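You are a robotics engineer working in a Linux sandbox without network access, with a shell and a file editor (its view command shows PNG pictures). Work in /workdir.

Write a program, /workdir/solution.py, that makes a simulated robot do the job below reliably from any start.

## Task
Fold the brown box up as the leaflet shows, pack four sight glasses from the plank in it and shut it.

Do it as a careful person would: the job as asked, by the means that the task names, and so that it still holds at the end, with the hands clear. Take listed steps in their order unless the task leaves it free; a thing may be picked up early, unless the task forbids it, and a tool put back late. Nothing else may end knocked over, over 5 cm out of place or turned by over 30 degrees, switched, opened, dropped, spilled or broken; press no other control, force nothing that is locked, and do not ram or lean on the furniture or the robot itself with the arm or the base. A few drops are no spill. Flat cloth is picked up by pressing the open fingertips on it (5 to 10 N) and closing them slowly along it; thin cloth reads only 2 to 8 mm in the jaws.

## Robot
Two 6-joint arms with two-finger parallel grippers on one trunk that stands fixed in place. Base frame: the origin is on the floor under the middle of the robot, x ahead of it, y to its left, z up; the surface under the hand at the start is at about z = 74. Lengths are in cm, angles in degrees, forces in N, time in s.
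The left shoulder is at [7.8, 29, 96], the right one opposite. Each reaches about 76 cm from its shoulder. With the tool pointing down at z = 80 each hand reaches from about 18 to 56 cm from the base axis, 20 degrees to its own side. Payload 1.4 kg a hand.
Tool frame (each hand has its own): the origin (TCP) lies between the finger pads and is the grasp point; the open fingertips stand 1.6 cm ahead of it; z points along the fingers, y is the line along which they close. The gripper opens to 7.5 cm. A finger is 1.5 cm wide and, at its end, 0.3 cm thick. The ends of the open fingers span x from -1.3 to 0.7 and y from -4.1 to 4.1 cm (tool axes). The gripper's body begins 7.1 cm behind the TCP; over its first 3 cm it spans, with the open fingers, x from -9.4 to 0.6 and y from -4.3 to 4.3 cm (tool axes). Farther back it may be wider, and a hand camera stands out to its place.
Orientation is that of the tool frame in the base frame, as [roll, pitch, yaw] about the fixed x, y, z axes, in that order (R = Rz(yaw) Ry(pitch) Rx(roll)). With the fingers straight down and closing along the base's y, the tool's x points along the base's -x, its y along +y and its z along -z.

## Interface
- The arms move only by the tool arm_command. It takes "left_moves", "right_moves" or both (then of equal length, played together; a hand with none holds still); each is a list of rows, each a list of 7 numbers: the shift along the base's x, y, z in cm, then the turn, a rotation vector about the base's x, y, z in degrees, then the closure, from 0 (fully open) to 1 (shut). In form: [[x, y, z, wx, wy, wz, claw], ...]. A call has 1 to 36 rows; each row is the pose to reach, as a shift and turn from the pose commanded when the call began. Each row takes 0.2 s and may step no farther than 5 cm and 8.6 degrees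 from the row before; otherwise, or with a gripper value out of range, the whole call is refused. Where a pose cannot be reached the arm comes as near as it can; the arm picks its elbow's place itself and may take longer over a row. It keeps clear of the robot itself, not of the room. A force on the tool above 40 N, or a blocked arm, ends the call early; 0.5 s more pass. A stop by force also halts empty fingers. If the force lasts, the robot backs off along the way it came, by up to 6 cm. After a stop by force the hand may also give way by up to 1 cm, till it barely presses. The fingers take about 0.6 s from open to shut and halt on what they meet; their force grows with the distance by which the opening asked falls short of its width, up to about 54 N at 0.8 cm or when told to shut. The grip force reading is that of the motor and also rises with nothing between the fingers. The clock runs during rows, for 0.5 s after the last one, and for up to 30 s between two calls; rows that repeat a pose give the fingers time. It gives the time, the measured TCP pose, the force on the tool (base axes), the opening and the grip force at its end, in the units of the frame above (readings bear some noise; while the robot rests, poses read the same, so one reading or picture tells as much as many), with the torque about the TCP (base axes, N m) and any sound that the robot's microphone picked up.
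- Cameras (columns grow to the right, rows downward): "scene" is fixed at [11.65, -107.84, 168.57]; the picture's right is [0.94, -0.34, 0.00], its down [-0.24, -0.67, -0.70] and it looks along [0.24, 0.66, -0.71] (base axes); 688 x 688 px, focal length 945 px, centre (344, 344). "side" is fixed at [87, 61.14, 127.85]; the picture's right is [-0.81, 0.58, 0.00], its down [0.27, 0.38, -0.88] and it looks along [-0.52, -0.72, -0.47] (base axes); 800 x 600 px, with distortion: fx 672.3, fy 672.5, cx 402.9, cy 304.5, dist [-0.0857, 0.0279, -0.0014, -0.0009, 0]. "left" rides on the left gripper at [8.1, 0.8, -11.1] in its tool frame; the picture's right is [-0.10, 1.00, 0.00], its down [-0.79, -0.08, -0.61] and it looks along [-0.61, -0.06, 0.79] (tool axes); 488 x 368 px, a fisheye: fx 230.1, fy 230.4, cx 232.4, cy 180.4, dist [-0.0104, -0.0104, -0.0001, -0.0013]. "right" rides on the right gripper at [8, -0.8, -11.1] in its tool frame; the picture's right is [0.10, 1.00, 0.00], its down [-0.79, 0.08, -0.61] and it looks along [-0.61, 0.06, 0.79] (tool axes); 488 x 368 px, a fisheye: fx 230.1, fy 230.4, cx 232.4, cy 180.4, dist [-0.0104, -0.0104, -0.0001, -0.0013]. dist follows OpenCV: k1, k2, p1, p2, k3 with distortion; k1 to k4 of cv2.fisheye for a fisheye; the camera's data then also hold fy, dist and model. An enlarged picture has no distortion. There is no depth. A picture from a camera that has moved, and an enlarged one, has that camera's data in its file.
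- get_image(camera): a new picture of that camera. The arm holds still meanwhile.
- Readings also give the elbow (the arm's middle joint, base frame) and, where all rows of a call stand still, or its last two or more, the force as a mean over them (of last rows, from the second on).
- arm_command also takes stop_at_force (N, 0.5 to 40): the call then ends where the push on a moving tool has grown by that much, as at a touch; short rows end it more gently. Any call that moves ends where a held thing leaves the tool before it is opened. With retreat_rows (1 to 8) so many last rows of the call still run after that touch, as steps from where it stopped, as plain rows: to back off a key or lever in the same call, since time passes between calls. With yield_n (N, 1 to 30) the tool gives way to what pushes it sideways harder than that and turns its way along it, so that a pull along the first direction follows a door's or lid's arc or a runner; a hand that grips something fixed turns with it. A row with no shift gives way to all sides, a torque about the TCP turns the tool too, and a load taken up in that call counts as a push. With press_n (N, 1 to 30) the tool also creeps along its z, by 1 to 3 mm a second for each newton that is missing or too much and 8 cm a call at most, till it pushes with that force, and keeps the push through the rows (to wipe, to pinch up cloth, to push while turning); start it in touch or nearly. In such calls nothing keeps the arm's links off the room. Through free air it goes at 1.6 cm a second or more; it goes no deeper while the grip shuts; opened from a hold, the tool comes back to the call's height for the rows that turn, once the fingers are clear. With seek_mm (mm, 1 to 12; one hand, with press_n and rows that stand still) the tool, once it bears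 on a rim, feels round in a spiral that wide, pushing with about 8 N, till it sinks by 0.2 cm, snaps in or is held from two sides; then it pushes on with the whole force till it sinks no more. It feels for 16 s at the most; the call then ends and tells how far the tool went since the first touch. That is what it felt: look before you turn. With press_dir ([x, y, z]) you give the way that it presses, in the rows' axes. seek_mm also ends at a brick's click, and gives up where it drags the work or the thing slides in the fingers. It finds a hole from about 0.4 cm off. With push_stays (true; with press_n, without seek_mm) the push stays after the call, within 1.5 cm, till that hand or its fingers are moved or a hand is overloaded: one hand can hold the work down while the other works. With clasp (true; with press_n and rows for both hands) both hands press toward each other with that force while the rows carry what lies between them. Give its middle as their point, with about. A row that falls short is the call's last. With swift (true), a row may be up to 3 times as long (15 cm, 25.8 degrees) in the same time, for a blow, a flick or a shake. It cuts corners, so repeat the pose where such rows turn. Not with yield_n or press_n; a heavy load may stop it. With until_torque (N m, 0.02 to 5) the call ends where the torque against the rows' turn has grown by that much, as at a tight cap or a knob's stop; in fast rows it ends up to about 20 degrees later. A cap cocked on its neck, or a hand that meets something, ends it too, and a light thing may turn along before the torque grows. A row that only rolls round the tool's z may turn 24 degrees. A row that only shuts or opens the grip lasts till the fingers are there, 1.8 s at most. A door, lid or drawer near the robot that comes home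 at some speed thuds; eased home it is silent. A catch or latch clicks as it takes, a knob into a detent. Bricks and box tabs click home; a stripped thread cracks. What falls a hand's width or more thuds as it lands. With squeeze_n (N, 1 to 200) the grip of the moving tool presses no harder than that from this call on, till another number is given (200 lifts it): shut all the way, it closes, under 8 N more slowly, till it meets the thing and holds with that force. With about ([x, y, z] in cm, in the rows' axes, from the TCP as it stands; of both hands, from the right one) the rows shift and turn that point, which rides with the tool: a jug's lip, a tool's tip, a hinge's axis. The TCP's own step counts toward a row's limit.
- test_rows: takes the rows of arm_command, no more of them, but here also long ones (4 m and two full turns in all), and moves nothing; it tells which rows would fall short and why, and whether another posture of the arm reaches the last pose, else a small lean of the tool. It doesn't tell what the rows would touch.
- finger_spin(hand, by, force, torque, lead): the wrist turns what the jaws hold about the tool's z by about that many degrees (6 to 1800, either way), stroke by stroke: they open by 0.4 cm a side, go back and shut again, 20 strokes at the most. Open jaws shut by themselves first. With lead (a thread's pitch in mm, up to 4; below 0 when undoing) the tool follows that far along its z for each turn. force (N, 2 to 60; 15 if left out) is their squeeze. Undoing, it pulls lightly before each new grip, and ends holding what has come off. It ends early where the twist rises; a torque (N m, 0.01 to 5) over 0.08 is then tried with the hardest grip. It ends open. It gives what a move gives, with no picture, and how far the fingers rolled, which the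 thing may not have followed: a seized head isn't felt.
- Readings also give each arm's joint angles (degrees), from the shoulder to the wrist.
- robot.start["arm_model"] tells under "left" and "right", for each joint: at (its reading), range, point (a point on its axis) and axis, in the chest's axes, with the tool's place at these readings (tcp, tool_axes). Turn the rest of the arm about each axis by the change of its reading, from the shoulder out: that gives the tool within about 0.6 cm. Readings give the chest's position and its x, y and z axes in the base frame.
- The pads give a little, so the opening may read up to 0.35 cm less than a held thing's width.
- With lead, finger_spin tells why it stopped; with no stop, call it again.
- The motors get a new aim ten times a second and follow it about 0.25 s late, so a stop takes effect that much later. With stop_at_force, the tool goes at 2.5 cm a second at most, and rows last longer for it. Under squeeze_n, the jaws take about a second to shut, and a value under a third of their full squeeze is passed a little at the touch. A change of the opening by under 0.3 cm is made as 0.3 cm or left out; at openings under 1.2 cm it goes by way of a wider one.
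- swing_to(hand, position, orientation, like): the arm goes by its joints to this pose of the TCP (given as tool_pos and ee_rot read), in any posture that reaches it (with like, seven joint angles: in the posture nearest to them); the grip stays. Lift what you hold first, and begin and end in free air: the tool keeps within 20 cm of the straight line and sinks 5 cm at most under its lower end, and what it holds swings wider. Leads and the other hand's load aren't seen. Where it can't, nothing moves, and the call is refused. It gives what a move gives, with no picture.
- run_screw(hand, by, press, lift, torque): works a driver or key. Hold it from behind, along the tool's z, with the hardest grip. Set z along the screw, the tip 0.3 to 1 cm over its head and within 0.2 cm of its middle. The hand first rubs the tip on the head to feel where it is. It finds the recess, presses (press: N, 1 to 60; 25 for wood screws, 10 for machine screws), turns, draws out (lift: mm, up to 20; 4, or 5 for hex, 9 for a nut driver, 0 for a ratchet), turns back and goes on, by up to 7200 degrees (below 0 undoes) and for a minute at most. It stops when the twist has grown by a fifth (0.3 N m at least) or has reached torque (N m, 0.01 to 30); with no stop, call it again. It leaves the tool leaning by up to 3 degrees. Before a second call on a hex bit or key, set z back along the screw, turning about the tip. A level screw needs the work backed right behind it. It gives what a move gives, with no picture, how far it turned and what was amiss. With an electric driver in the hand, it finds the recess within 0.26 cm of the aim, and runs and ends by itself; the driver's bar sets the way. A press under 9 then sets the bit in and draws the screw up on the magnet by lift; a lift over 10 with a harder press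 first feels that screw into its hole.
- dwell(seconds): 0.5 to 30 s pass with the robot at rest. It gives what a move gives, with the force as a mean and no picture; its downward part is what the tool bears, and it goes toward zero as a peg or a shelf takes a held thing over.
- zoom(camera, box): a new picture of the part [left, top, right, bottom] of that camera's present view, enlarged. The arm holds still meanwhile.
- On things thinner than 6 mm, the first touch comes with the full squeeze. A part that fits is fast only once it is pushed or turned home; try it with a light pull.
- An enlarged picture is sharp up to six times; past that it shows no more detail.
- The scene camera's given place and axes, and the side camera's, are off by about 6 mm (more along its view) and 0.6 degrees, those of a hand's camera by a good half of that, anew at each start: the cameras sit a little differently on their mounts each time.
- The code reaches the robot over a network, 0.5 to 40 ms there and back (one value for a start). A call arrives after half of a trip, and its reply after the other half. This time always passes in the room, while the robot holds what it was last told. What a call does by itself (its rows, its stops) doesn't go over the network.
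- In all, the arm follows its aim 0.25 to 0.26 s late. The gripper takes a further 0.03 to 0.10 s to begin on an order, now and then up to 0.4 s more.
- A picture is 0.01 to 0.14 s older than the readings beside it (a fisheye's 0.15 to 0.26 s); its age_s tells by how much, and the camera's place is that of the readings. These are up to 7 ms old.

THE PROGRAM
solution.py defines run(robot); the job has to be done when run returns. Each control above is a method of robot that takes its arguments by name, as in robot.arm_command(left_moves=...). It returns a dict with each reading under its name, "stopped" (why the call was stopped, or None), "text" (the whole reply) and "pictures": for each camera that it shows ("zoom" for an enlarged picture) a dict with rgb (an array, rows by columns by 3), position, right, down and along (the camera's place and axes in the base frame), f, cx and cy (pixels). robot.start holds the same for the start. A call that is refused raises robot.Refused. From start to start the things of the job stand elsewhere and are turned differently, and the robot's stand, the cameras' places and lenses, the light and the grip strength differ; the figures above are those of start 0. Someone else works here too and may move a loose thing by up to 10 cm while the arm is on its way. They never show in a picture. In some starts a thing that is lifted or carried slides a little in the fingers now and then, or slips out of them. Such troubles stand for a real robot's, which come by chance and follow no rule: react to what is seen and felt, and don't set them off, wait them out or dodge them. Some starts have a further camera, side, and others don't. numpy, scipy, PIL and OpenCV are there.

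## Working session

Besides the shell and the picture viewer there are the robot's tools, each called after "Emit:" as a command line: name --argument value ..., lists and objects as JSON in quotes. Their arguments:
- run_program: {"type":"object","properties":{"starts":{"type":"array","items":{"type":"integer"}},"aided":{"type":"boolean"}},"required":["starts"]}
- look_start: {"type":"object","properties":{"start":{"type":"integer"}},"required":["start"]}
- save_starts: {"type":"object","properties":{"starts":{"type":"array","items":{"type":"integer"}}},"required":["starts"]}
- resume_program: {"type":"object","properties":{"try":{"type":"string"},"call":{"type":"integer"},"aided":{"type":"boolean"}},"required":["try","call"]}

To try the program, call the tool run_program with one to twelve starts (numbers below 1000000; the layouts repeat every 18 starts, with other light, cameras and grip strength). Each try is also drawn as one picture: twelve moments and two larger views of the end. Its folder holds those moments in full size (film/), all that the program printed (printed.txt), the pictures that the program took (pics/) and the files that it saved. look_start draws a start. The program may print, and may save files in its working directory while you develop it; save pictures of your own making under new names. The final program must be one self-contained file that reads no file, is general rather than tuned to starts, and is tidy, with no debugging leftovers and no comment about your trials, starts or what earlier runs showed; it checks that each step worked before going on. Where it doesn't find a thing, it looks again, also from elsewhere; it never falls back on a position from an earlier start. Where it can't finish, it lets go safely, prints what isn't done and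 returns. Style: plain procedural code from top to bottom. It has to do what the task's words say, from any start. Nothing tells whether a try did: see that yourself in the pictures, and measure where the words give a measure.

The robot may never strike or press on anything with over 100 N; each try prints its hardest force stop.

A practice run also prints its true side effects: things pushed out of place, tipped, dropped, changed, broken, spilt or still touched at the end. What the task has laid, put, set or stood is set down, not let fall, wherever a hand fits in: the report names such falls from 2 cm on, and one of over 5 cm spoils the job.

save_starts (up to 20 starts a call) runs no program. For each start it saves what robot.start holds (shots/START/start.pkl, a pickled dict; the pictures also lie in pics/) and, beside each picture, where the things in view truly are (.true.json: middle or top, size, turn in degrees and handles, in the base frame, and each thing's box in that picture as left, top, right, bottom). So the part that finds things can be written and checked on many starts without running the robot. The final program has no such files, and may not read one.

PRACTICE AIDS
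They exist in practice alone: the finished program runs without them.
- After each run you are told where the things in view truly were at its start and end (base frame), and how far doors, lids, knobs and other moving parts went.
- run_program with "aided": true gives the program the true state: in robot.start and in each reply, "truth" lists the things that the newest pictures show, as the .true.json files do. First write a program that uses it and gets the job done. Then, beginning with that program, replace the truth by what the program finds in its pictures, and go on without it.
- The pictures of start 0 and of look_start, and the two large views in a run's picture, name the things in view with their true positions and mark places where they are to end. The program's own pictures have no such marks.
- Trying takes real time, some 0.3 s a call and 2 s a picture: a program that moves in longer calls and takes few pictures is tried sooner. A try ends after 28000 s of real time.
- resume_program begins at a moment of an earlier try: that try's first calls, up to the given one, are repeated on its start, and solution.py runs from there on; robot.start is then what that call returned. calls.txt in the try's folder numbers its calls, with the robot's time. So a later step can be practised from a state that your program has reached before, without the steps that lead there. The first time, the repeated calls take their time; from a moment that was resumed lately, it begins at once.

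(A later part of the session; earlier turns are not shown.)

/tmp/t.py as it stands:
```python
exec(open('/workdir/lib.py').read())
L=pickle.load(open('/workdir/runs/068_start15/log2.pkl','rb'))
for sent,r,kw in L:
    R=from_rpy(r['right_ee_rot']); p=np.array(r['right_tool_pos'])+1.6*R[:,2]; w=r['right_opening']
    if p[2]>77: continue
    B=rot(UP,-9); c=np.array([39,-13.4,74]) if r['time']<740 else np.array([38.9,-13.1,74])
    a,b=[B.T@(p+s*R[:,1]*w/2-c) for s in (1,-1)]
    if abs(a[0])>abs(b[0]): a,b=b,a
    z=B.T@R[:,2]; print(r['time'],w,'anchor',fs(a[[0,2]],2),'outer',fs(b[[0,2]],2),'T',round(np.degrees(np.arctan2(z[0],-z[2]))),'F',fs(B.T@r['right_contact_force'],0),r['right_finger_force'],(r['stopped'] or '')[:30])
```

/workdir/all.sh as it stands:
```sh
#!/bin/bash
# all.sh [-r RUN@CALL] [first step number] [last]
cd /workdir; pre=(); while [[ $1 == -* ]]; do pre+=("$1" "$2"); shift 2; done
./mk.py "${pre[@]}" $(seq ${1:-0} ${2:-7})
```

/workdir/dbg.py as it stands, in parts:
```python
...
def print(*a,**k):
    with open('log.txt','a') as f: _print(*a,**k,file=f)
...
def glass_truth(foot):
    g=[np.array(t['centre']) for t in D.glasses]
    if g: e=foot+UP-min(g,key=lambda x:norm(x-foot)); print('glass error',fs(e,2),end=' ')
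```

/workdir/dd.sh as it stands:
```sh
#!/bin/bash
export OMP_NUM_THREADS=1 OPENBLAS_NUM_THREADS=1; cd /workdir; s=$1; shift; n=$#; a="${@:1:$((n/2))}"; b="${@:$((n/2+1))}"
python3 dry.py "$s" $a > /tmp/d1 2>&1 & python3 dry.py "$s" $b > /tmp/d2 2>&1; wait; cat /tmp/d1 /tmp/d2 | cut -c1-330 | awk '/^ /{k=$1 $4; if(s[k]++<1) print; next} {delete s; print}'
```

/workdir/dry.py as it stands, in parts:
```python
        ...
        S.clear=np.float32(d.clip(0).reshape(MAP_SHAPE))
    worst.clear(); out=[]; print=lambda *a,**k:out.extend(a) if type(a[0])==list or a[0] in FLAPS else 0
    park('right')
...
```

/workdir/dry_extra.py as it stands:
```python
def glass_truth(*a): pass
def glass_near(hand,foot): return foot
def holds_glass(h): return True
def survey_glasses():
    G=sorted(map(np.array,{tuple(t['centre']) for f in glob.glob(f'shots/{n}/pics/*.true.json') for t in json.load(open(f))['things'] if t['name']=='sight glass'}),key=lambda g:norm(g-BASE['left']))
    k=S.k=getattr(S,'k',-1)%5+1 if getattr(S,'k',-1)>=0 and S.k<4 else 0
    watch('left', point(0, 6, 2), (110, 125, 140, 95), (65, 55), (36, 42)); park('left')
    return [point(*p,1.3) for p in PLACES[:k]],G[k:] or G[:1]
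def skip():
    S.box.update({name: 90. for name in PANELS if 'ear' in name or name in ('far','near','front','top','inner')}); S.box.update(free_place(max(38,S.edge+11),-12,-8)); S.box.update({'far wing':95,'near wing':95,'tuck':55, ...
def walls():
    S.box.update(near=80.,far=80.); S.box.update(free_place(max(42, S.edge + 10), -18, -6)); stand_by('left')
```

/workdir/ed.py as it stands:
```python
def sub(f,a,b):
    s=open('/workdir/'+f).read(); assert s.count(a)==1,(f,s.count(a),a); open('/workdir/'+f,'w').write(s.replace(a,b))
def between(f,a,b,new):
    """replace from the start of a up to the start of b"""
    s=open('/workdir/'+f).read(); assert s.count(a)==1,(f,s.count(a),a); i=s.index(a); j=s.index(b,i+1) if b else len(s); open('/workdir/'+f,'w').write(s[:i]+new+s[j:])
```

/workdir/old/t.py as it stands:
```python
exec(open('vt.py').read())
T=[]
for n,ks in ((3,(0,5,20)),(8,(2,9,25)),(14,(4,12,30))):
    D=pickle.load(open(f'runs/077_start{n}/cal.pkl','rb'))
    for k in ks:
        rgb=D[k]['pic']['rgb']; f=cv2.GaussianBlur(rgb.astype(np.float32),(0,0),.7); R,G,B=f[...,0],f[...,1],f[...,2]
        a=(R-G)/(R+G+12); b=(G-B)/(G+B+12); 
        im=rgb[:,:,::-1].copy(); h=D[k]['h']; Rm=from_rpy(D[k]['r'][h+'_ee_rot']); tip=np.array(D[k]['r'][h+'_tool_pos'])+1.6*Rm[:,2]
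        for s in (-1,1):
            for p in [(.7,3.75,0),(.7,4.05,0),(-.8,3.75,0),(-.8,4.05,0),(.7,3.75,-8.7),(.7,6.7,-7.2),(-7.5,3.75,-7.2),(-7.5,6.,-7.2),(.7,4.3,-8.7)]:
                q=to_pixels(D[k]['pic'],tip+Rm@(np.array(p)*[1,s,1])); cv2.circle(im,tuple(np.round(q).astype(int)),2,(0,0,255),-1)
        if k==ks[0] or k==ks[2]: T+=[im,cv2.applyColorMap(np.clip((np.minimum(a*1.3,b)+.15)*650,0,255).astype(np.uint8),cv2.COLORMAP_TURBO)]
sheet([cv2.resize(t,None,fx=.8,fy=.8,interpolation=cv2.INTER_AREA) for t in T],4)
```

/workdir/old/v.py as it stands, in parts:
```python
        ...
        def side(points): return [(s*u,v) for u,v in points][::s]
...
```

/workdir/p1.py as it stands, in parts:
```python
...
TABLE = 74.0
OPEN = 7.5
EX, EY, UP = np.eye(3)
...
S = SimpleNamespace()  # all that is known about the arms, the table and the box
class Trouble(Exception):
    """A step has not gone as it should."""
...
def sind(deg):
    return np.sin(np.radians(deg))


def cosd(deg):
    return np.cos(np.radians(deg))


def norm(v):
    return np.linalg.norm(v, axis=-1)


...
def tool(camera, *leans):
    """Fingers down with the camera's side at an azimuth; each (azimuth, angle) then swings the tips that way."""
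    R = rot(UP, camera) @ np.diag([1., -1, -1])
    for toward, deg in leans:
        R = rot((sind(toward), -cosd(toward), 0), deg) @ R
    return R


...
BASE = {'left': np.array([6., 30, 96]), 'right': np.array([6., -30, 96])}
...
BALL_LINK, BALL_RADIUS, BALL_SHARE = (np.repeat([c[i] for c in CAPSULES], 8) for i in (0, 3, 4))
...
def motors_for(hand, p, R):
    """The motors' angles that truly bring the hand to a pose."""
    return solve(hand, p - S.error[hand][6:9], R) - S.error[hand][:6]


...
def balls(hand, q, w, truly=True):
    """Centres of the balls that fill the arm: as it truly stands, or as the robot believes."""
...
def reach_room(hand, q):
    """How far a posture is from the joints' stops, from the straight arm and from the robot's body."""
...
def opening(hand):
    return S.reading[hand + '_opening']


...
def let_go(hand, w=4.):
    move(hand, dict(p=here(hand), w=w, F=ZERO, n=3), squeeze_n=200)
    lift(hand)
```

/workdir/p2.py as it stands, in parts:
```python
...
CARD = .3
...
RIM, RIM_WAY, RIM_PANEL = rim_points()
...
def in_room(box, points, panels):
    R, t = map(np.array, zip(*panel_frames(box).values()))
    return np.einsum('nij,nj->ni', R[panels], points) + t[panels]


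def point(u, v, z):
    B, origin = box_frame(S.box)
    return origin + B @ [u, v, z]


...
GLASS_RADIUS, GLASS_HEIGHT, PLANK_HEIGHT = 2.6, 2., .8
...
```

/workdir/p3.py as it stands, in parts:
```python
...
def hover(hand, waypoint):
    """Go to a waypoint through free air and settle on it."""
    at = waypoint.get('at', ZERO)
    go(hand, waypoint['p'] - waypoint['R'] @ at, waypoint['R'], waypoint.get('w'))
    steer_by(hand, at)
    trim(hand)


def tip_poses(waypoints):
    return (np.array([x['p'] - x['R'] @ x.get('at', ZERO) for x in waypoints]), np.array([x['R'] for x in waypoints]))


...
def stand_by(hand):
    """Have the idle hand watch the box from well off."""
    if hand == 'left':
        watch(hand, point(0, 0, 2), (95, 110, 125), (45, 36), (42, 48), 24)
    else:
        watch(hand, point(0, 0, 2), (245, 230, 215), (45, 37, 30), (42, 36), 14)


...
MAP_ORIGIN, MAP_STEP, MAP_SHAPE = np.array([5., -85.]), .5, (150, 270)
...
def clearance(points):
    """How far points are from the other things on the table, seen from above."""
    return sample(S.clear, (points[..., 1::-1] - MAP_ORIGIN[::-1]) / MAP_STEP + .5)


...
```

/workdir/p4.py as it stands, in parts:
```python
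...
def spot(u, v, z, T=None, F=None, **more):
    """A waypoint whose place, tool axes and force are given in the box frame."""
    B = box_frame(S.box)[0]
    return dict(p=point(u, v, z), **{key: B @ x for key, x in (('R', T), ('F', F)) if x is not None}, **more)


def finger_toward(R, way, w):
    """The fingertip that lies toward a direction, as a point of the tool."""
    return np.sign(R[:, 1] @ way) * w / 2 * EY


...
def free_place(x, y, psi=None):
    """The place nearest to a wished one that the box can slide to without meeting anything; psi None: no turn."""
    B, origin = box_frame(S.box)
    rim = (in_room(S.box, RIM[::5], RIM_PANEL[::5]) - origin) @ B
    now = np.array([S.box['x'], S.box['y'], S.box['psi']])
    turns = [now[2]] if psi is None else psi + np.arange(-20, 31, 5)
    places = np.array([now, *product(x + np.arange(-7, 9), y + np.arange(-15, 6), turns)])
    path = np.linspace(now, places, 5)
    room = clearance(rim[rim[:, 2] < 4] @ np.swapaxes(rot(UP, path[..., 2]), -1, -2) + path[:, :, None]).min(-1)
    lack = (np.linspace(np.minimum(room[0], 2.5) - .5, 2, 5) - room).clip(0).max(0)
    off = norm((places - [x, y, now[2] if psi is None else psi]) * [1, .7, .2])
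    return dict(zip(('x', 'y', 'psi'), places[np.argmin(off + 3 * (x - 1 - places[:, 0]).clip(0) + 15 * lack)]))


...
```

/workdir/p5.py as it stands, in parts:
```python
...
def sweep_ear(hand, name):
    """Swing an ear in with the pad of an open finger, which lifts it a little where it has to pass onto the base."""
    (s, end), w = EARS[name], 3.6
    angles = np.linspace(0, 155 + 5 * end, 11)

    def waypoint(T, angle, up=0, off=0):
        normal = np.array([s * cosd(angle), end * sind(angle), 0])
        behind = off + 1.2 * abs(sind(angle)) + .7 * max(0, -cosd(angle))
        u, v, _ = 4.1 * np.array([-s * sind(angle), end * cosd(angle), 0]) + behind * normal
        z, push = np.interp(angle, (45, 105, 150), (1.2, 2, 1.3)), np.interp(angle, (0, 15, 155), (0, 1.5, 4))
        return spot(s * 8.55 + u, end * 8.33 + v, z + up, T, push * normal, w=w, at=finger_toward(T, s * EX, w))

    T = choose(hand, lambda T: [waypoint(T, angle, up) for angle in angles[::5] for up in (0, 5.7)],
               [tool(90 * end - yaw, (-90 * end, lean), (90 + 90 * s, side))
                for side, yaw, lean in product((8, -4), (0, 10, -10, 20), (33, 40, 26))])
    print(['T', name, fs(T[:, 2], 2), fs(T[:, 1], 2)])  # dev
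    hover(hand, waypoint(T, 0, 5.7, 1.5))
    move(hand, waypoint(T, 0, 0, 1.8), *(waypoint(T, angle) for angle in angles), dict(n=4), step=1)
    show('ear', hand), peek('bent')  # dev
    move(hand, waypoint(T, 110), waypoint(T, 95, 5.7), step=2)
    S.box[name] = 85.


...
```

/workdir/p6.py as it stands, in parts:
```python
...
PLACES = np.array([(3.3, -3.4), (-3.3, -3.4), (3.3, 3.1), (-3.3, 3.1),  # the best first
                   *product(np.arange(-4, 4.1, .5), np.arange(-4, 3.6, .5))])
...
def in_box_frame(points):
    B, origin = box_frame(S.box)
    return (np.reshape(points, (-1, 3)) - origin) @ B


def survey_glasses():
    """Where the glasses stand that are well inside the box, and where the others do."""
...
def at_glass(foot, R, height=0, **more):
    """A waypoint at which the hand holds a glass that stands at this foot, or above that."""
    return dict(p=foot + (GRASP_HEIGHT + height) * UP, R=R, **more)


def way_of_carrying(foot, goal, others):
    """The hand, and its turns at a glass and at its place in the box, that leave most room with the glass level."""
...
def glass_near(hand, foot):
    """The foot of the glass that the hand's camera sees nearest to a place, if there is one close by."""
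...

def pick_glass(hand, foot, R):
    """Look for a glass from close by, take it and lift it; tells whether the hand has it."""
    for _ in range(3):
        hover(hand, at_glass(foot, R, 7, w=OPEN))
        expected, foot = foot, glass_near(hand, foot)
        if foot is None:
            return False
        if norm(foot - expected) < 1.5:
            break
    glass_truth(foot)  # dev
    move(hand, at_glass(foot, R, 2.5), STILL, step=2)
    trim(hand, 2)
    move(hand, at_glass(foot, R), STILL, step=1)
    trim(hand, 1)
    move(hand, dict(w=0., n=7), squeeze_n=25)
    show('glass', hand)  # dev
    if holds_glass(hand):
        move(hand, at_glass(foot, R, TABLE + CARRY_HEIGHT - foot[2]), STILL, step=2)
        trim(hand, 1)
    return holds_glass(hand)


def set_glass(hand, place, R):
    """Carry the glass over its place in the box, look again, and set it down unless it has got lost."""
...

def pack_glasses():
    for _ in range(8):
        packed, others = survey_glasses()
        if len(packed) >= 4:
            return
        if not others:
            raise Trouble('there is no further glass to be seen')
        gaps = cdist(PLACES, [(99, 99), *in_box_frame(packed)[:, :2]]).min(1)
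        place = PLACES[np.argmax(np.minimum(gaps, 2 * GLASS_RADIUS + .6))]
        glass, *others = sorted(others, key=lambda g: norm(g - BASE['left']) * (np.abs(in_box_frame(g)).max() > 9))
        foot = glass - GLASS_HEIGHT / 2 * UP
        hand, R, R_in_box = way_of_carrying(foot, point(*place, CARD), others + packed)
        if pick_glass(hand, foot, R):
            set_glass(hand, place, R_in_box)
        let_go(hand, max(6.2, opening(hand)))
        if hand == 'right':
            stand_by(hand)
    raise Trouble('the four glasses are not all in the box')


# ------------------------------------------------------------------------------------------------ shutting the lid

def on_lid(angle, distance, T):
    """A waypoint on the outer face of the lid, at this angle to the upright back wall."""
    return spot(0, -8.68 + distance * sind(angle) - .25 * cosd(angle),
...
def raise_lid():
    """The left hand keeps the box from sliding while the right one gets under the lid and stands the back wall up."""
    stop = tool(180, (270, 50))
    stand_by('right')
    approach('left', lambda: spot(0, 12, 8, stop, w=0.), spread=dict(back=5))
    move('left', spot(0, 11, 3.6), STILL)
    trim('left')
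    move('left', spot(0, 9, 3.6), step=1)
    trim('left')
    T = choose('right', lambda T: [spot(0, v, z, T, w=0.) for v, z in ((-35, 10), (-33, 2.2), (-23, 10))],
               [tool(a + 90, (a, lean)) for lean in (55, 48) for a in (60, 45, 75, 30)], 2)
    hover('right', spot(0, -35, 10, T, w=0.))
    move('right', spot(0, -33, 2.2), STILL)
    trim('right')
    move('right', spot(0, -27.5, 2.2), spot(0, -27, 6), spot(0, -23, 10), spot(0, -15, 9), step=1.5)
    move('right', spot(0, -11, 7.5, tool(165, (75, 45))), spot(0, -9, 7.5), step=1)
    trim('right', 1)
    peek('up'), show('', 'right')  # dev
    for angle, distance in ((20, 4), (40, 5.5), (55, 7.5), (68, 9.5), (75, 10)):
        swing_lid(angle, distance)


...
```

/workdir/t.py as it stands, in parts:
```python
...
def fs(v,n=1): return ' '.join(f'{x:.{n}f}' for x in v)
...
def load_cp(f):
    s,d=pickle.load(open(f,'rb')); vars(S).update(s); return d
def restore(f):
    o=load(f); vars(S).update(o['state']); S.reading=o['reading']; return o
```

```bash
cd /workdir && ls runs/101_start5/pics | grep -v json | tr '\n' ' ' | cut -c1-600; python3 - <<'E'
exec(open('t.py').read())
import glob
d=load_cp('runs/099_start5/cp0470_raise_side_walls.pkl')
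im=cv2.cvtColor(np.uint8(np.clip(S.clear*40,0,255)),cv2.COLOR_GRAY2BGR); im=cv2.resize(im,None,fx=3,fy=3,interpolation=0)
for p in in_room(S.box,RIM,RIM_PANEL): cv2.circle(im,tuple(np.int32(((p[:2]-MAP_ORIGIN)/MAP_STEP*3)[::-1])),1,(0,0,255),-1)
im=im[::-1,::-1].copy()
f=sorted(glob.glob('runs/101_start5/pics/*side.png') or glob.glob('runs/101_start5/pics/*scene.png')); print(f, S.edge)
b=cv2.imread(f[4]); b=cv2.resize(b,(int(b.shape[1]*450/b.shape[0]),450))
cv2.imwrite('view/a.png',np.hstack([im[:,100:700],b]))
E
```

```text
518_right.png 522_left.png 523_right.png 532_side.png 539_side.png 550_left.png 551_right.png 558_side.png 570_left.png 571_right.png 579_side.png 588_left.png 589_right.png 590_side.png 598_left.png 599_right.png 605_left.png 606_right.png 612_side.png 620_left.png 621_right.png 622_side.png 630_left.png 631_right.png 637_left.png 638_right.png 645_side.png 653_left.png 654_right.png 655_side.png 664_left.png 665_right.png 672_left.png 673_right.png 679_side.png 688_left.png 689_right.png 690_side.png 695_side.png 
['runs/101_start5/pics/532_side.png', 'runs/101_start5/pics/539_side.png', 'runs/101_start5/pics/558_side.png', 'runs/101_start5/pics/579_side.png', 'runs/101_start5/pics/590_side.png', 'runs/101_start5/pics/612_side.png', 'runs/101_start5/pics/622_side.png', 'runs/101_start5/pics/645_side.png', 'runs/101_start5/pics/655_side.png', 'runs/101_start5/pics/679_side.png', 'runs/101_start5/pics/690_side.png', 'runs/101_start5/pics/695_side.png'] 14.0
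```

View /workdir/view/a.png

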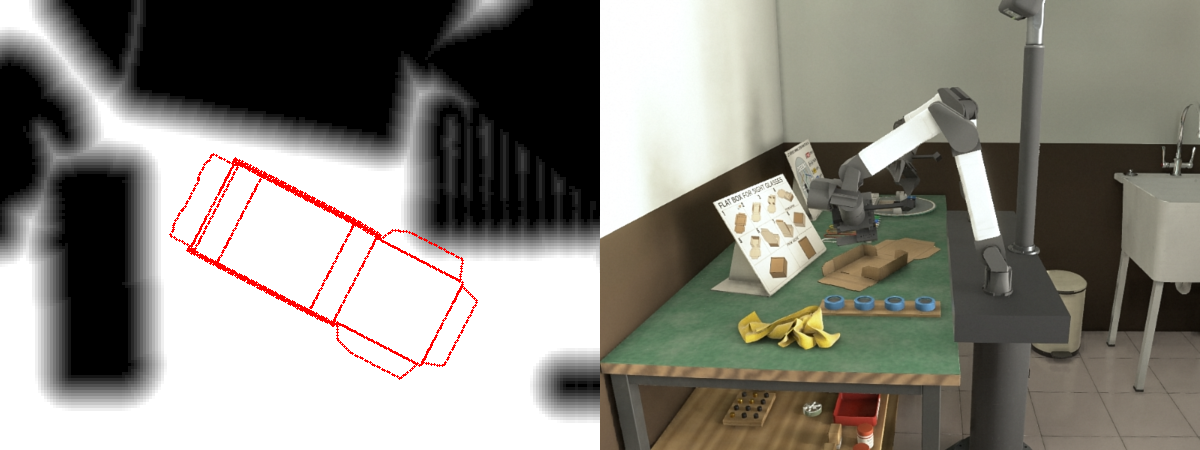

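```bash
cd /workdir && cat > x2.py <<'E'
exec(open('t.py').read())
# leaflet foot per layout
for f in sorted(glob.glob('runs/09[89]*/cp*calibrate*')):
    load_cp(f); xs=np.arange(40,79,.5)
    print(f[5:16],'edge',S.edge,'first blocked - edge:',[float(xs[np.argmax(clearance(np.c_[xs,xs*0+y,xs*0])<.3)]-S.edge) for y in (-25,-15,-8,0)], fs([S.box[k] for k in ('x','y','psi')],0))
d=load_cp('runs/099_start5/cp0470_raise_side_walls.pkl')
for f in ('runs/101_start5','runs/100_start7'):
    o=restore(sorted(glob.glob(f+'/look*'))[4]); s,end,w=1,1,3.6
    def waypoint(T, angle, up=0, off=0):
        normal = np.array([s * cosd(angle), end * sind(angle), 0])
        behind = off + 1.2 * abs(sind(angle)) + .7 * max(0, -cosd(angle))
        u, v, _ = 4.1 * np.array([-s * sind(angle), end * cosd(angle), 0]) + behind * normal
        return spot(s * 8.55 + u, end * 8.33 + v, 1.2 + up, T, w=w, at=finger_toward(T, s * EX, w))
    print(f,S.edge,fs([S.box[k] for k in ('x','y','psi')],0))
    for side,yaw,lean in ((-4,20,40),(-4,0,40),(-4,-10,33),(-15,0,33),(-15,-20,33),(-25,-20,33)):
        T=tool(90 * end - yaw, (-90 * end, lean), (90 + 90 * s, side))
        q=motors_for('left',*tip_poses([waypoint(T,0,5.7,1.5),waypoint(T,0,0,1.8),waypoint(T,80),waypoint(T,160)])); b=balls('left',q,w)
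        over=b[...,0]+BALL_RADIUS-.5*(b[...,2]-TABLE)-S.edge; i=np.unravel_index(np.argmax(over),over.shape)
        print('  ',side,yaw,lean,'reach',fs(reach_room('left',q)),'over',fs(over.max(1)),b[i].round(0),i[1]//8)
E
python3 x2.py
```

```text
098_start0/ edge 20.0 first blocked - edge: [44.0, 41.5, 39.5, 49.0] 39 -17 -17
098_start3/ edge 20.0 first blocked - edge: [44.0, 43.5, 43.0, 52.0] 40 -18 -9
098_start4/ edge 24.5 first blocked - edge: [44.0, 44.5, 15.5, 15.5] 43 -29 19
098_start5/ edge 14.0 first blocked - edge: [45.0, 47.0, 48.0, 49.5] 33 -11 -31
098_start6/ edge 25.0 first blocked - edge: [49.0, 46.0, 44.0, 42.0] 46 -14 32
098_start7/ edge 15.5 first blocked - edge: [43.5, 42.0, 55.0, 60.5] 34 -24 -30
098_start8/ edge 25.5 first blocked - edge: [45.0, 44.0, 43.5, 43.0] 38 -13 -14
098_start9/ edge 20.5 first blocked - edge: [45.5, 44.5, 43.5, 19.5] 43 -22 -33
099_start10 edge 24.0 first blocked - edge: [45.0, 46.0, 47.0, 47.5] 44 -19 9
099_start11 edge 20.0 first blocked - edge: [46.5, 43.5, 42.0, 21.0] 36 -23 6
099_start12 edge 25.0 first blocked - edge: [43.5, 42.5, 15.0, 15.0] 44 -23 -19
099_start13 edge 30.5 first blocked - edge: [46.0, 45.5, 45.0, 9.5] 47 -22 -19
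099_start5/ edge 14.0 first blocked - edge: [44.5, 46.5, 48.0, 49.5] 33 -11 -31
099_start7/ edge 15.5 first blocked - edge: [43.5, 42.0, 56.5, 60.5] 34 -24 -30
runs/101_start5 14.0 40 -14 -26
   -4 20 40 reach -28.6 -25.3 12.6 9.1 over 35.7 41.1 40.4 39.4 [66.  4. 99.] 6
   -4 0 40 reach -41.1 -38.6 9.9 5.4 over 29.9 35.3 37.6 36.6 [53.  8. 80.] 6
   -4 -10 33 reach -48.0 -45.4 7.3 -1.6 over 24.8 30.2 34.7 33.6 [51.  8. 82.] 6
   -15 0 33 reach 6.5 7.4 17.0 13.5 over 38.4 41.6 35.5 34.4 [58.  7. 81.] 6
   -15 -20 33 reach 0.7 2.6 14.7 10.7 over 36.9 40.0 34.0 32.9 [54. -8. 76.] 0
   -25 -20 33 reach 12.1 12.6 20.3 17.0 over 36.9 40.0 33.9 32.9 [54. -7. 76.] 0
runs/100_start7 15.5 40 -19 1
   -4 20 40 reach 19.4 19.8 17.5 18.1 over 31.0 34.1 28.5 30.0 [50. -7. 76.] 0
   -4 0 40 reach 17.3 17.8 20.4 16.1 over 31.0 34.2 28.6 30.1 [50. -7. 76.] 0
   -4 -10 33 reach 13.2 14.0 18.6 11.4 over 31.1 34.2 28.6 30.1 [50. -7. 76.] 0
   -15 0 33 reach 19.7 20.2 18.1 17.3 over 31.0 34.1 28.5 30.0 [50. -7. 76.] 0
   -15 -20 33 reach 17.8 18.4 19.1 15.5 over 31.0 34.2 28.6 30.1 [50. -7. 76.] 0
   -25 -20 33 reach 21.8 21.8 17.3 18.8 over 31.0 34.1 28.5 30.0 [50. -7. 76.] 0
```

```bash
cd /workdir && python3 - <<'E'
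exec(open('/workdir/ed.py').read())
sub('p5.py',"product((8, -4), (0, 10, -10, 20), (33, 40, 26))","product((8, -4, -15), (0, 10, -10, 20), (33, 40, 26))")
sub('p4.py',"""    return dict(zip(('x', 'y', 'psi'), places[np.argmin(off + 3 * (x - 1 - places[:, 0]).clip(0) + 15 * lack)]))
""","""    too_near = x - 1 - places[:, 0]
    too_far = places[:, 0] + 8.25 * cosd(places[:, 2]) - 14 * sind(places[:, 2]) - S.edge - 37
    cost = off + 3 * too_near.clip(0) + 3 * too_far.clip(0) + 15 * lack
    return dict(zip(('x', 'y', 'psi'), places[np.argmin(cost)]))
""")
E
sed -i '/type(a\[0\])==list or/s/type(a\[0\])==list or //; s/if a\[0\] in FLAPS/if type(a[0])==str and a[0] in FLAPS/' dry.py
time ./dd.sh "raise_side_walls();turn_ears_in();roll_front();skip();shut_lid()" 5 7 14 0 2>&1 | cut -c1-200; sed -n '/-- bend_back/,/-- pack/p' runs/099_start11/log.txt | grep -v "== see" | cut -c1-200 | head -24
```

```text
5 edge 14.0 35 -15 -21 | 38 -16 -23 | 38 -16 -23 | 38 -12 -18 | 38 -12 -18 |
      r -1.2 9.0 shut_lid:199 raise_lid:166 q -50 43 120 39 52 28
7 edge 15.5 39 -19 -1 | 39 -19 -1 | 39 -19 -1 | 38 -12 -8 | 38 -12 -8 |
14 edge 15.0 39 -18 -5 | 39 -18 -5 | 39 -18 -5 | 38 -12 -8 | 38 -12 -8 |
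0 edge 20.0 39 -18 -16 | 38 -19 -8 | 38 -19 -8 | 38 -12 -8 | 38 -12 -8 |
-- bend_back_wall done #789 t1047 cpu 2
glasses [] [[36.3, 5.2, 75.8], [28.5, 6.3, 75.8], [44.2, 4.3, 75.8], [51.4, 2.8, 75.8]]
glass error 0.50 -0.50 0.00   glass l -13.44 15.90 1.29 |e -0.2 0.1 -0.1 |r -0 0 -0 |F -0 1 2 | 5.15 22.7
  set l 3.53 -3.77 0.84 |e 0.1 -0.2 -0.0 |r -1 -0 0 |F -4 3 -0 | 5.15 22.0
glasses [[4.0, -3.2]] [[36.3, 5.2, 75.8], [44.1, 4.2, 75.8], [51.4, 2.8, 75.8]]
glass error 0.55 -0.50 0.00   glass l -5.13 16.22 1.28 |e 0.0 0.1 -0.1 |r 0 -0 0 |F -2 2 2 | 5.16 20.8
  set l -2.79 -3.73 0.89 |e 0.3 -0.1 0.0 |r 0 -1 0 |F -0 0 1 | 5.16 20.4
glasses [[-2.5, -3.1], [4.2, -3.2]] [[44.2, 4.3, 75.8], [51.4, 2.8, 75.8], [38.1, -18.5, 75.8]]
glasses [[-2.6, -3.2], [4.1, -3.3]] [[44.1, 4.2, 75.8], [51.4, 2.8, 75.8], [38.1, -18.5, 75.8]]
glasses [[-2.6, -3.2], [3.9, -3.3]] [[44.1, 4.2, 75.8], [51.4, 2.8, 75.8], [38.1, -18.5, 75.8]]
glasses [[-2.6, -3.2], [3.9, -3.3]] [[44.1, 4.2, 75.8], [51.4, 2.7, 75.8], [38.1, -18.5, 75.8]]
glasses [[-2.5, -3.1], [4.0, -3.2]] [[44.1, 4.3, 75.8], [51.4, 2.8, 75.8], [38.1, -18.5, 75.8]]
glasses [[-2.6, -3.2], [3.9, -3.3]] [[44.1, 4.2, 75.8], [51.4, 2.8, 75.8], [38.1, -18.5, 75.8]]
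Trouble: the four glasses are not all in the box
['pack_glasses:1632']
== trouble #935 t1266 box 37.7 -10.7 -7 (e 0.82 -0.59 -1.1)
== stock #944 t1277 box 37.7 -10.7 -7 (e 0.70 -0.51 -0.7) Fbe 81(72)
glasses [[-2.6, -3.0], [4.0, -3.1]] [[44.1, 4.3, 75.8], [51.6, 2.7, 75.8], [38.1, -18.5, 75.8]]
glasses [[-2.6, -3.2], [3.9, -3.3]] [[44.1, 4.2, 75.8], [51.6, 2.7, 75.8]]
glass error 0.35 -0.60 0.00   glass l 2.57 16.09 1.25 |e -0.0 -0.3 -0.1 |r -0 -0 -0 |F 0 1 1 | 5.16 20.1
  set l 3.63 2.80 1.05 |e 0.3 -0.3 0.2 |r -1 -0 0 |F -3 3 0 | 5.16 20.3
glasses [[4.0, 2.7], [4.0, -3.3], [-2.7, -3.3]] [[51.6, 2.7, 75.8], [38.1, -18.5, 75.8]]
glasses [[4.0, 2.9], [-2.6, -3.1], [4.0, -3.4]] [[51.6, 2.8, 75.8], [38.1, -18.5, 75.8]]
glasses [[4.0, 2.7], [-2.7, -3.1], [4.0, -3.4]] [[51.6, 2.8, 75.8], [37.9, -18.0, 75.8]]
real	0m29.021s
user	0m42.955s
sys	0m9.420s
```

```bash
cd /workdir && python3 - <<'E'
exec(open('/workdir/ed.py').read())
sub('p6.py',"for a in (60, 45, 75, 30)]","for a in (60, 45, 75, 30, 90, 105)]")
between('p6.py',"def pack_glasses","\n\n# ----",'''def pack_glasses():
    in_vain = []
    for _ in range(10):
        packed, others = survey_glasses()
        if len(packed) >= 4:
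            return
        others = [g for g in others if all(norm(g - miss) > 2 for miss in in_vain)]
        if not others:
            raise Trouble('there is no further glass to be seen')
        gaps = cdist(PLACES, [(99, 99), *in_box_frame(packed)[:, :2]]).min(1)
        place = PLACES[np.argmax(np.minimum(gaps, 2 * GLASS_RADIUS + .6))]
        glass, *others = sorted(others, key=lambda g: norm(g - BASE['left']) * (np.abs(in_box_frame(g)).max() > 9))
        foot = glass - GLASS_HEIGHT / 2 * UP
        hand, R, R_in_box = way_of_carrying(foot, point(*place, CARD), others + packed)
        foot = close_in(hand, foot, R)
        if foot is None:
            in_vain.append(glass)
        elif pick_glass(hand, foot, R):
            set_glass(hand, place, R_in_box)
        let_go(hand, max(6.2, opening(hand)))
        if hand == 'right':
            stand_by(hand)
    raise Trouble('the four glasses are not all in the box')
''')
between('p6.py',"def pick_glass","    glass_truth(foot)",'''def close_in(hand, foot, R):
    """Hover over a glass and look from close by where its foot is; None if there is no glass."""
    for _ in range(3):
        hover(hand, at_glass(foot, R, 7, w=OPEN))
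        expected, foot = foot, glass_near(hand, foot)
        if foot is None or norm(foot - expected) < 1.5:
            break
    return foot


def pick_glass(hand, foot, R):
    """Take a glass and lift it; tells whether the hand has it."""
''')
E
time ./dd.sh "skip();pack_glasses();shut_lid()" 5 11 2>&1 | cut -c1-200; sed -n '/-- calib/,/-- raise/p' runs/099_start12/log.txt | grep -E "^(prise|bend|== see raise|   STOP)" | cut -c1-170
```

```text
5 edge 14.0 38 -12 -18 | 38 -12 -18 | 38 -12 -18 |
      r -1.2 9.0 shut_lid:207 raise_lid:174 q -50 43 120 39 52 28
11 edge 20.0 38 -12 -8 | 38 -12 -8 | 38 -12 -8 |
prise level -0.4 w 7.44 g 12.9 7.33/25 6.58/17 5.02/16
== see raise_wall:1212 #85 t143 box 43.7 -22.2 -18 (e -0.03 -0.80 -0.9) N 9(8) Nbe 8(5)
bend 8 gap 2.3 w 5.92 5.79/21 2.2/9 0.35/16 == held #134 t192 box 38.9 -22.0 -16 (e -0.80 -0.78 -0.2) N 17
== see raise_wall:1212 #141 t200 box 38.9 -22.0 -16 (e -0.11 -0.78 -1.0)
bend 16 gap 2.4 w 5.96 5.76/21 3.96/11 3.89/17 == held #169 t229 box 39.8 -22.2 -17 (e -0.86 -0.49 0.1) N 50
== see raise_wall:1212 #175 t237 box 39.8 -22.2 -17 (e -0.04 -0.80 -0.9) N 22(21) Nbe 8(1)
bend 21 gap 2.6 w 6.29 6.03/25 4.75/14 3.92/16 3.72/20 3.3/23 2.84/26 2.46/28 1.98/31 1.91/28 == held #207 t278 box 41.2 -22.6 -18 (e -1.22 -0.40 0.4) N 80
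== see raise_wall:1212 #213 t286 box 41.9 -22.8 -17 (e -0.04 -0.78 -0.7) N 45(45)
bend 45 gap 3.5 w 4.07 3.12/18 2.33/17 1.23/19 1.54/21 == held #265 t345 box 38.9 -22.7 -15 (e -0.41 -0.70 -0.5) N 126 Nbe 1
== see raise_wall:1212 #271 t353 box 38.9 -22.7 -15 (e -0.14 -0.65 -0.1) N 71(74) Nbe 6(5)
bend 74 gap 4.5 w 5.1 4.11/15 2.49/16 1.83/21 2.11/21 == held #299 t389 box 39.0 -22.6 -15 (e -0.06 -0.67 -0.0) N 134 Nbe -1
== see raise_wall:1212 #305 t396 box 39.0 -22.6 -15 (e -0.08 -0.68 -0.1) N 78(81)
prise level -2.2 w 6.75 g 15.3 6.67/27 6.38/23 0.0/26
== see raise_wall:1212 #358 t459 box 41.3 -21.1 0 (e 0.07 -0.90 -0.4) F 6(11) Fbe 6(6)
bend 11 gap 2.3 w 6.23 6.14/18 3.59/22 0.0/23 == held #384 t487 box 40.8 -21.2 0 (e 0.75 -0.90 -0.5)
== see raise_wall:1212 #392 t495 box 40.8 -21.2 0 (e 0.08 -0.90 0.1)
prise level -2.8 w 6.69 g 11.1 6.45/26 6.01/23 4.62/18
== see raise_wall:1212 #431 t539 box 39.9 -21.1 0 (e -0.04 -0.76 0.5) F 22(39) N 75(81) Fbe 11(4)
bend 39 gap 3.2 w 6.62 6.29/21 4.53/12 3.89/19 3.76/23 3.23/29 3.23/27 3.15/23 3.1/24 == held #463 t580 box 36.0 -21.5 3 (e 3.87 -0.40 -2.5) F 55
== see raise_wall:1212 #470 t588 box 35.8 -21.5 3 (e 0.19 -0.93 -0.5) F 26(38) N 75(81) Fbe 11(3)
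bend 38 gap 3.2 w 3.72 2.11/20 0.0/23 0.0/22 1.39/20 == held #531 t653 box 38.5 -21.4 2 (e -0.07 -0.72 -0.4) F 10
== see raise_wall:1212 #537 t660 box 38.5 -21.4 2 (e -0.00 -0.95 -0.2) N 75(81)
bend 16 gap 2.4 w 5.94 5.81/22 4.86/15 3.92/17 == held #564 t688 box 36.4 -21.7 3 (e 2.48 -0.69 -1.5) F 42
== see raise_wall:1212 #570 t695 box 36.4 -21.7 3 (e 0.05 -0.91 -0.1) F 14(20) N 75(81)
bend 20 gap 2.5 w 6.62 6.29/19 5.26/17 4.16/16 3.92/17 3.52/22 3.48/24 3.08/24 2.9/22 2.9/23 == held #622 t754 box 36.6 -21.6 2 (e 2.48 -0.85 -0.4) F 53
== see raise_wall:1212 #628 t761 box 36.2 -21.7 3 (e 0.17 -0.89 -0.8) F 25(36) N 75(81)
bend 36 gap 3.1 w 7.28 6.82/21 4.99/13 3.83/19 3.65/20 3.1/27 2.82/33 2.62/31 2.62/28 == held #677 t818 box 36.5 -21.7 4 (e 2.89 -0.25 -2.3) F 66
== see raise_wall:1212 #684 t826 box 36.1 -21.7 4 (e 0.24 -0.86 -0.4) F 34(37) N 75(81)
bend 37 gap 3.1 w 3.7 2.68/20 2.42/21 1.01/14 1.45/20 == held #737 t885 box 38.4 -21.6 2 (e 1.17 -0.78 -0.2) F 134 Fbe -0
== see raise_wall:1212 #743 t892 box 38.3 -21.6 2 (e -0.08 -0.87 0.4) F 79(73) N 75(81) Fbe 6(9)
bend 73 gap 4.5 w 5.08 4.6/18 3.26/18 2.42/20 2.2/20 == held #775 t931 box 37.1 -21.8 3 (e 1.12 -0.64 -0.4) F 141 Ffe -15 Fbe -16
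== see raise_wall:1212 #781 t938 box 37.1 -21.8 3 (e -0.08 -0.84 0.5) F 84(80) N 75(81) Ffe 0(0) Fbe -0(7)
real	0m6.304s
user	0m10.465s
sys	0m1.547s
```

```bash
cd /workdir && sed -n '172,176p' p6.py; cat > /tmp/e.py <<'E'
def probe():
    for a in (30,45,60,75,90,105):
        print([a],) 
        out.append(str(a)+':'+' '.join(fs(reach_room('right',motors_for('right',*tip_poses([spot(0,v,z,tool(a+90,(a,lean)),w=0.) for v,z in ((-35,10),(-33,2.2),(-27.5,2.2),(-23,10))]))),0)+',' for lean in (55,48,40)))
E
cat /tmp/e.py >> dry_extra.py; sed -i 's/^        print(\[a\],) $//' dry_extra.py; python3 dry.py "skip();probe()" 5 | tr ' ' '\n' | paste -sd' ' | sed 's/ \([0-9]*:\)/\n\1/g'
```

```text
    move('right', spot(0, -33, 2.2), STILL)
    trim('right')
    move('right', spot(0, -27.5, 2.2), spot(0, -27, 6), spot(0, -23, 10), spot(0, -15, 9), step=1.5)
    move('right', spot(0, -11, 7.5, tool(165, (75, 45))), spot(0, -9, 7.5), step=1)
    trim('right', 1)
5 edge 14.0 38 -12 -18 |
30:3 -1 -1 4, 4 -1 0 5, 5 1 2 6,
45:6 -1 -1 4, 6 -1 -1 5, 7 0 1 7,
60:6 -0 -1 6, 7 -1 -1 6, 8 1 1 8,
75:8 4 -1 6, 9 3 -1 7, 9 2 1 9,
90:4 7 2 6, 11 6 1 8, 11 5 1 9,
105:-5 9 6 7, 2 9 5 8, 10 8 4 10, 38 -12 -18 |
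```

```bash
cd /workdir && python3 - <<'E'
exec(open('/workdir/ed.py').read())
sub('p6.py',"""for v, z in ((-35, 10), (-33, 2.2), (-23, 10))],
               [tool(a + 90, (a, lean)) for lean in (55, 48) for a in (60, 45, 75, 30, 90, 105)], 2)""","""for v, z in ((-35, 10), (-33, 2.2), (-27.5, 2.2))],
               [tool(a + 90, (a, lean)) for lean in (55, 48) for a in (60, 45, 75, 30, 90, 105)], 1.6)""")
E
python3 dry.py "skip();shut_lid()" 5 3 | cut -c1-200; mkdir -p old/v12; cp p?.py old/v12/; ./all.sh
```

```text
5 edge 14.0 38 -12 -18 | 38 -12 -18 |
3 edge 20.0 38 -12 -8 | 38 -12 -8 |
```

Emit:
run_program --starts '[20,32,33,34,35,18,19,21,23,24,26,31]' --aided true

```text
start 20: the program ran to its end; ended at 1274 s after 927 calls; force stops 0; side effects: none; picture: runs/102_start20/film.png
truly, at the start (base frame, cm): brown box middle [44.3, -15.9, 74.1], turned -171.0 degrees; sight glass middle [32.2, 11.9, 75.8], turned -4.0 degrees; brown box inside top [44.3, -16.1, 74.3], turned -171.0 degrees; sight glass middle [48.2, 10.9, 75.8], turned 76.0 degrees; sight glass middle [40.2, 11.4, 75.8], turned 36.0 degrees; sight glass middle [56.2, 10.3, 75.8], turned 116.0 degrees; brown box right front ear middle [32.3, -6.7, 74.1], turned to -0.0 degrees (shut 90.0, open 0.0); brown box right side middle [34.1, -17.6, 74.1], turned to 0.0 degrees (shut 90.0, open 0.0); brown box front wall middle [42.5, -5.2, 74.1], turned to -0.0 degrees (shut 90.0, open 0.0); brown box wall top middle [42.1, -2.8, 74.1], turned to -0.0 degrees (shut 90.0, open 0.0); brown box inner wall middle [41.7, -0.4, 74.1], turned to 0.0 degrees (shut 90.0, open 0.0); brown box right back ear middle [35.8, -28.2, 74.1], turned to 0.0 degrees (shut 90.0, open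 0.0); brown box back wall middle [46.0, -26.6, 74.1], turned to -0.0 degrees (shut 90.0, open 0.0); brown box left front ear middle [52.7, -3.4, 74.1], turned to -0.0 degrees (shut 90.0, open 0.0); brown box left side middle [54.5, -14.3, 74.1], turned to 0.0 degrees (shut 90.0, open 0.0); plank middle [44.2, 11.1, 74.4], turned -94.0 degrees
truly, at the end (base frame, cm): brown box middle [38.6, -11.0, 74.1], turned 171.0 degrees; brown box inside top [38.5, -11.1, 74.3], turned 171.0 degrees; brown box back wall middle [37.2, -19.5, 76.3], turned to 89.9 degrees (shut 90.0, open 0.0); plank middle [44.2, 11.1, 74.4], turned -94.0 degrees; brown box lid middle [38.5, -11.5, 78.1], turned to 92.5 degrees (shut 90.0, open 0.0); brown box wall top middle [39.9, -2.7, 78.6], turned to 73.0 degrees (shut 90.0, open 0.0); brown box front wall middle [40.0, -2.4, 76.3], turned to 89.6 degrees (shut 90.0, open 0.0); brown box inner wall middle [39.9, -3.1, 76.5], turned to 105.6 degrees (shut 90.0, open 0.0); brown box right lid wing middle [31.1, -10.0, 76.5], turned to 95.8 degrees (shut 90.0, open 0.0); brown box right side middle [30.5, -9.6, 76.3], turned to 89.3 degrees (shut 90.0, open 0.0); brown box left lid wing middle [46.0, -12.5, 76.5], turned to 95.4 degrees (shut 90.0, open 0.0); brown box left side middle [46.6, -12.3, 76.3], turned to 89.3 degrees (shut 90.0, open 0.0); duster middle [64.8, 21.9, 76.0], its own corners [[53.0, 22.4, 74.1], [65.1, 27.8, 74.1], [76.0, 13.9, 76.5], [72.8, 23.3, 75.8]], 21% lying open; white plug middle [54.6, -51.5, 74.6], turned -90.0 degrees; white plug middle [54.6, -54.5, 74.6], turned -90.0 degrees; red plug middle [54.8, -57.5, 74.6], turned -90.0 degrees
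truly, parts that move: brown box right front ear turns from 90 (shut) to 0 (open) degrees: -0 at the start, -19.3 to 132.7 on the way, 89.6 at the end; brown box right side turns from 90 (shut) to 0 (open) degrees: 0 at the start, 0 to 142.8 on the way, 89.3 at the end; brown box front wall turns from 90 (shut) to 0 (open) degrees: -0 at the start, -0 to 91.7 on the way, 89.6 at the end; brown box wall top turns from 90 (shut) to 0 (open) degrees: -0 at the start, -0.4 to 80.5 on the way, 73 at the end; brown box inner wall turns from 90 (shut) to 0 (open) degrees: 0 at the start, 0 to 122.2 on the way, 105.6 at the end; brown box right back ear turns from 90 (shut) to 0 (open) degrees: 0 at the start, -19.3 to 166.4 on the way, 89.5 at the end; brown box back wall turns from 90 (shut) to 0 (open) degrees: -0 at the start, -0.7 to 90.6 on the way, 89.9 at the end; brown box left front ear turns from 90 (shut) to 0 (open) degrees: -0 at the start, -12 to 172 on the way, 89.6 at the end
TROUBLE gave up

start 32: the program ran to its end; ended at 826 s after 596 calls; force stops 1, the hardest at 44 N; side effects: none; picture: runs/102_start32/film.png
truly, at the start (base frame, cm): brown box middle [40.3, -11.6, 74.1], turned 175.0 degrees; sight glass middle [45.5, 14.7, 75.8], turned 121.0 degrees; brown box inside top [40.3, -11.8, 74.3], turned 175.0 degrees; sight glass middle [21.5, 14.1, 75.8], turned 1.0 degrees; sight glass middle [29.5, 14.3, 75.8], turned 41.0 degrees; sight glass middle [37.5, 14.5, 75.8], turned 81.0 degrees; brown box right side middle [30.0, -10.7, 74.1], turned to 0.0 degrees (shut 90.0, open 0.0); brown box right front ear middle [31.1, 0.3, 74.1], turned to -0.0 degrees (shut 90.0, open 0.0); brown box front wall middle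 [41.3, -0.8, 74.1], turned to -0.0 degrees (shut 90.0, open 0.0); brown box wall top middle [41.5, 1.6, 74.1], turned to -0.0 degrees (shut 90.0, open 0.0); brown box right back ear middle [29.1, -21.4, 74.1], turned to 0.0 degrees (shut 90.0, open 0.0); brown box inner wall middle [41.7, 4.1, 74.1], turned to 0.0 degrees (shut 90.0, open 0.0); brown box back wall middle [39.3, -22.4, 74.1], turned to -0.0 degrees (shut 90.0, open 0.0); plank middle [33.5, 14.4, 74.4], turned -89.0 degrees; brown box left side middle [50.6, -12.6, 74.1], turned to 0.0 degrees (shut 90.0, open 0.0); brown box left front ear middle [51.6, -1.6, 74.1], turned to -0.0 degrees (shut 90.0, open 0.0)
truly, at the end (base frame, cm): brown box middle [40.1, -14.7, 74.2], turned 171.0 degrees; sight glass middle [45.5, 14.7, 75.8], turned 121.0 degrees; brown box inside top [40.1, -14.8, 74.3], turned 171.0 degrees; sight glass middle [21.5, 14.1, 75.8], turned 1.0 degrees; sight glass middle [29.5, 14.3, 75.8], turned 41.0 degrees; sight glass middle [37.5, 14.5, 75.8], turned 81.0 degrees; brown box right back ear middle [32.8, -22.1, 76.7], turned to 86.6 degrees (shut 90.0, open 0.0); brown box right side middle [31.7, -13.4, 76.3], turned to 80.3 degrees (shut 90.0, open 0.0); brown box back wall middle [38.4, -25.4, 74.2], turned to -0.0 degrees (shut 90.0, open 0.0); brown box left back ear middle [44.9, -24.0, 76.7], turned to 86.9 degrees (shut 90.0, open 0.0); brown box right front ear middle [35.5, -4.2, 76.7], turned to 61.4 degrees (shut 90.0, open 0.0); brown box right lid wing middle [27.6, -34.4, 74.2], turned to 0.3 degrees (shut 90.0, open 0.0); brown box left side middle [48.5, -16.0, 76.3], turned to 79.6 degrees (shut 90.0, open 0.0); brown box lid middle [36.8, -35.5, 74.1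], turned to 0.0 degrees (shut 90.0, open 0.0); brown box front wall middle [41.8, -4.0, 74.2], turned to 0.1 degrees (shut 90.0, open 0.0); brown box left front ear middle [47.3, -7.0, 76.7], turned to 81.7 degrees (shut 90.0, open 0.0)
truly, parts that move: brown box right side turns from 90 (shut) to 0 (open) degrees: 0 at the start, 0 to 135.7 on the way, 80.3 at the end; brown box right front ear turns from 90 (shut) to 0 (open) degrees: -0 at the start, -2.6 to 116.2 on the way, 61.4 at the end; brown box front wall turns from 90 (shut) to 0 (open) degrees: -0 at the start, -0 to 1.1 on the way, 0.1 at the end; brown box wall top turns from 90 (shut) to 0 (open) degrees: -0 at the start, -0.2 to 1.6 on the way, 1.4 at the end; brown box right back ear turns from 90 (shut) to 0 (open) degrees: 0 at the start, -2.2 to 164 on the way, 86.6 at the end; brown box inner wall turns from 90 (shut) to 0 (open) degrees: 0 at the start, -0.1 to 0.4 on the way, 0.4 at the end; brown box back wall turns from 90 (shut) to 0 (open) degrees: -0 at the start, -0.5 to 7.1 on the way, -0 at the end; brown box left side turns from 90 (shut) to 0 (open) degrees: 0 at the start, 0 to 141.3 on the way, 79.6 at the end
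TROUBLE gave up

start 33: the program ran to its end; ended at 1289 s after 955 calls; force stops 2, the hardest at 45 N; side effects: none; picture: runs/102_start33/film.png
truly, at the start (base frame, cm): brown box middle [43.7, -16.9, 74.1], turned -174.0 degrees; sight glass middle [48.5, 8.7, 75.8], turned 80.0 degrees; brown box inside top [43.7, -17.1, 74.3], turned -174.0 degrees; sight glass middle [32.5, 8.7, 75.8], turned 0.0 degrees; sight glass middle [56.5, 8.7, 75.8], turned 120.0 degrees; sight glass middle [40.5, 8.7, 75.8], turned 40.0 degrees; brown box right front ear middle [32.3, -7.0, 74.1], turned to -0.0 degrees (shut 90.0, open 0.0); plank middle [44.5, 8.7, 74.4], turned -90.0 degrees; brown box right side middle [33.4, -18.0, 74.1], turned to 0.0 degrees (shut 90.0, open 0.0); brown box inner wall middle [42.1, -1.3, 74.1], turned to 0.0 degrees (shut 90.0, open 0.0); brown box wall top middle [42.3, -3.7, 74.1], turned to -0.0 degrees (shut 90.0, open 0.0); brown box front wall middle [42.6, -6.2, 74.1], turned to -0.0 degrees (shut 90.0, open 0.0); brown box right back ear middle [34.5, -28.7, 74.1], turned to 0.0 degrees (shut 90.0, open 0.0); brown box left front ear middle [52.8, -4.9, 74.1], turned to -0.0 degrees (shut 90.0, open 0.0); brown box back wall middle [44.8, -27.7, 74.1], turned to -0.0 degrees (shut 90.0, open 0.0); brown box left side middle [53.9, -15.9, 74.1], turned to 0.0 degrees (shut 90.0, open 0.0)
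truly, at the end (base frame, cm): brown box middle [38.4, -11.9, 74.1], turned 170.0 degrees; sight glass middle [42.4, -9.8, 75.3], turned 17.0 degrees; sight glass middle [36.1, -8.4, 75.3], turned 89.0 degrees; brown box back wall middle [36.8, -20.6, 76.3], turned to 86.4 degrees (shut 90.0, open 0.0); plank middle [44.5, 8.7, 74.4], turned -90.0 degrees; brown box lid middle [38.2, -12.8, 79.5], turned to 86.5 degrees (shut 90.0, open 0.0); brown box wall top middle [39.8, -3.7, 78.5], turned to 86.8 degrees (shut 90.0, open 0.0); brown box right front ear middle [34.4, -2.8, 76.3], turned to 89.5 degrees (shut 90.0, open 0.0); brown box lid flap middle [39.6, -4.6, 78.8], turned to 89.7 degrees (shut 90.0, open 0.0); brown box right lid wing middle [30.9, -11.0, 77.9], turned to 96.1 degrees (shut 90.0, open 0.0); brown box front wall middle [39.9, -3.4, 76.3], turned to 89.3 degrees (shut 90.0, open 0.0); brown box inner wall middle [39.7, -4.1, 76.4], turned to 92.3 degrees (shut 90.0, open 0.0); brown box right side middle [30.3, -10.5, 76.3], turned to 88.9 degrees (shut 90.0, open 0.0); brown box left side middle [46.4, -13.4, 76.3], turned to 88.9 degrees (shut 90.0, open 0.0); duster middle [64.8, 21.9, 76.0], its own corners [[53.0, 22.4, 74.1], [65.1, 27.8, 74.1], [76.0, 13.9, 76.5], [72.8, 23.3, 75.8]], 21% lying open; white plug middle [54.6, -51.5, 74.6], turned -90.0 degrees
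truly, parts that move: brown box right front ear turns from 90 (shut) to 0 (open) degrees: -0 at the start, -18.3 to 134.8 on the way, 89.5 at the end; brown box right side turns from 90 (shut) to 0 (open) degrees: 0 at the start, 0 to 142.6 on the way, 88.9 at the end; brown box inner wall turns from 90 (shut) to 0 (open) degrees: 0 at the start, -0.1 to 110.8 on the way, 92.3 at the end; brown box wall top turns from 90 (shut) to 0 (open) degrees: -0 at the start, -0.1 to 97.1 on the way, 86.8 at the end; brown box front wall turns from 90 (shut) to 0 (open) degrees: -0 at the start, -0.4 to 90.9 on the way, 89.3 at the end; brown box right back ear turns from 90 (shut) to 0 (open) degrees: 0 at the start, -19 to 167.4 on the way, 89.2 at the end; brown box left front ear turns from 90 (shut) to 0 (open) degrees: -0 at the start, -12 to 138.7 on the way, 89.5 at the end; brown box back wall turns from 90 (shut) to 0 (open) degrees: -0 at the start, -5.8 to 90.6 on the way, 86.4 at the end

start 34: the program ran to its end; ended at 1541 s after 1127 calls; force stops 3, the hardest at 50 N; side effects: none; picture: runs/102_start34/film.png
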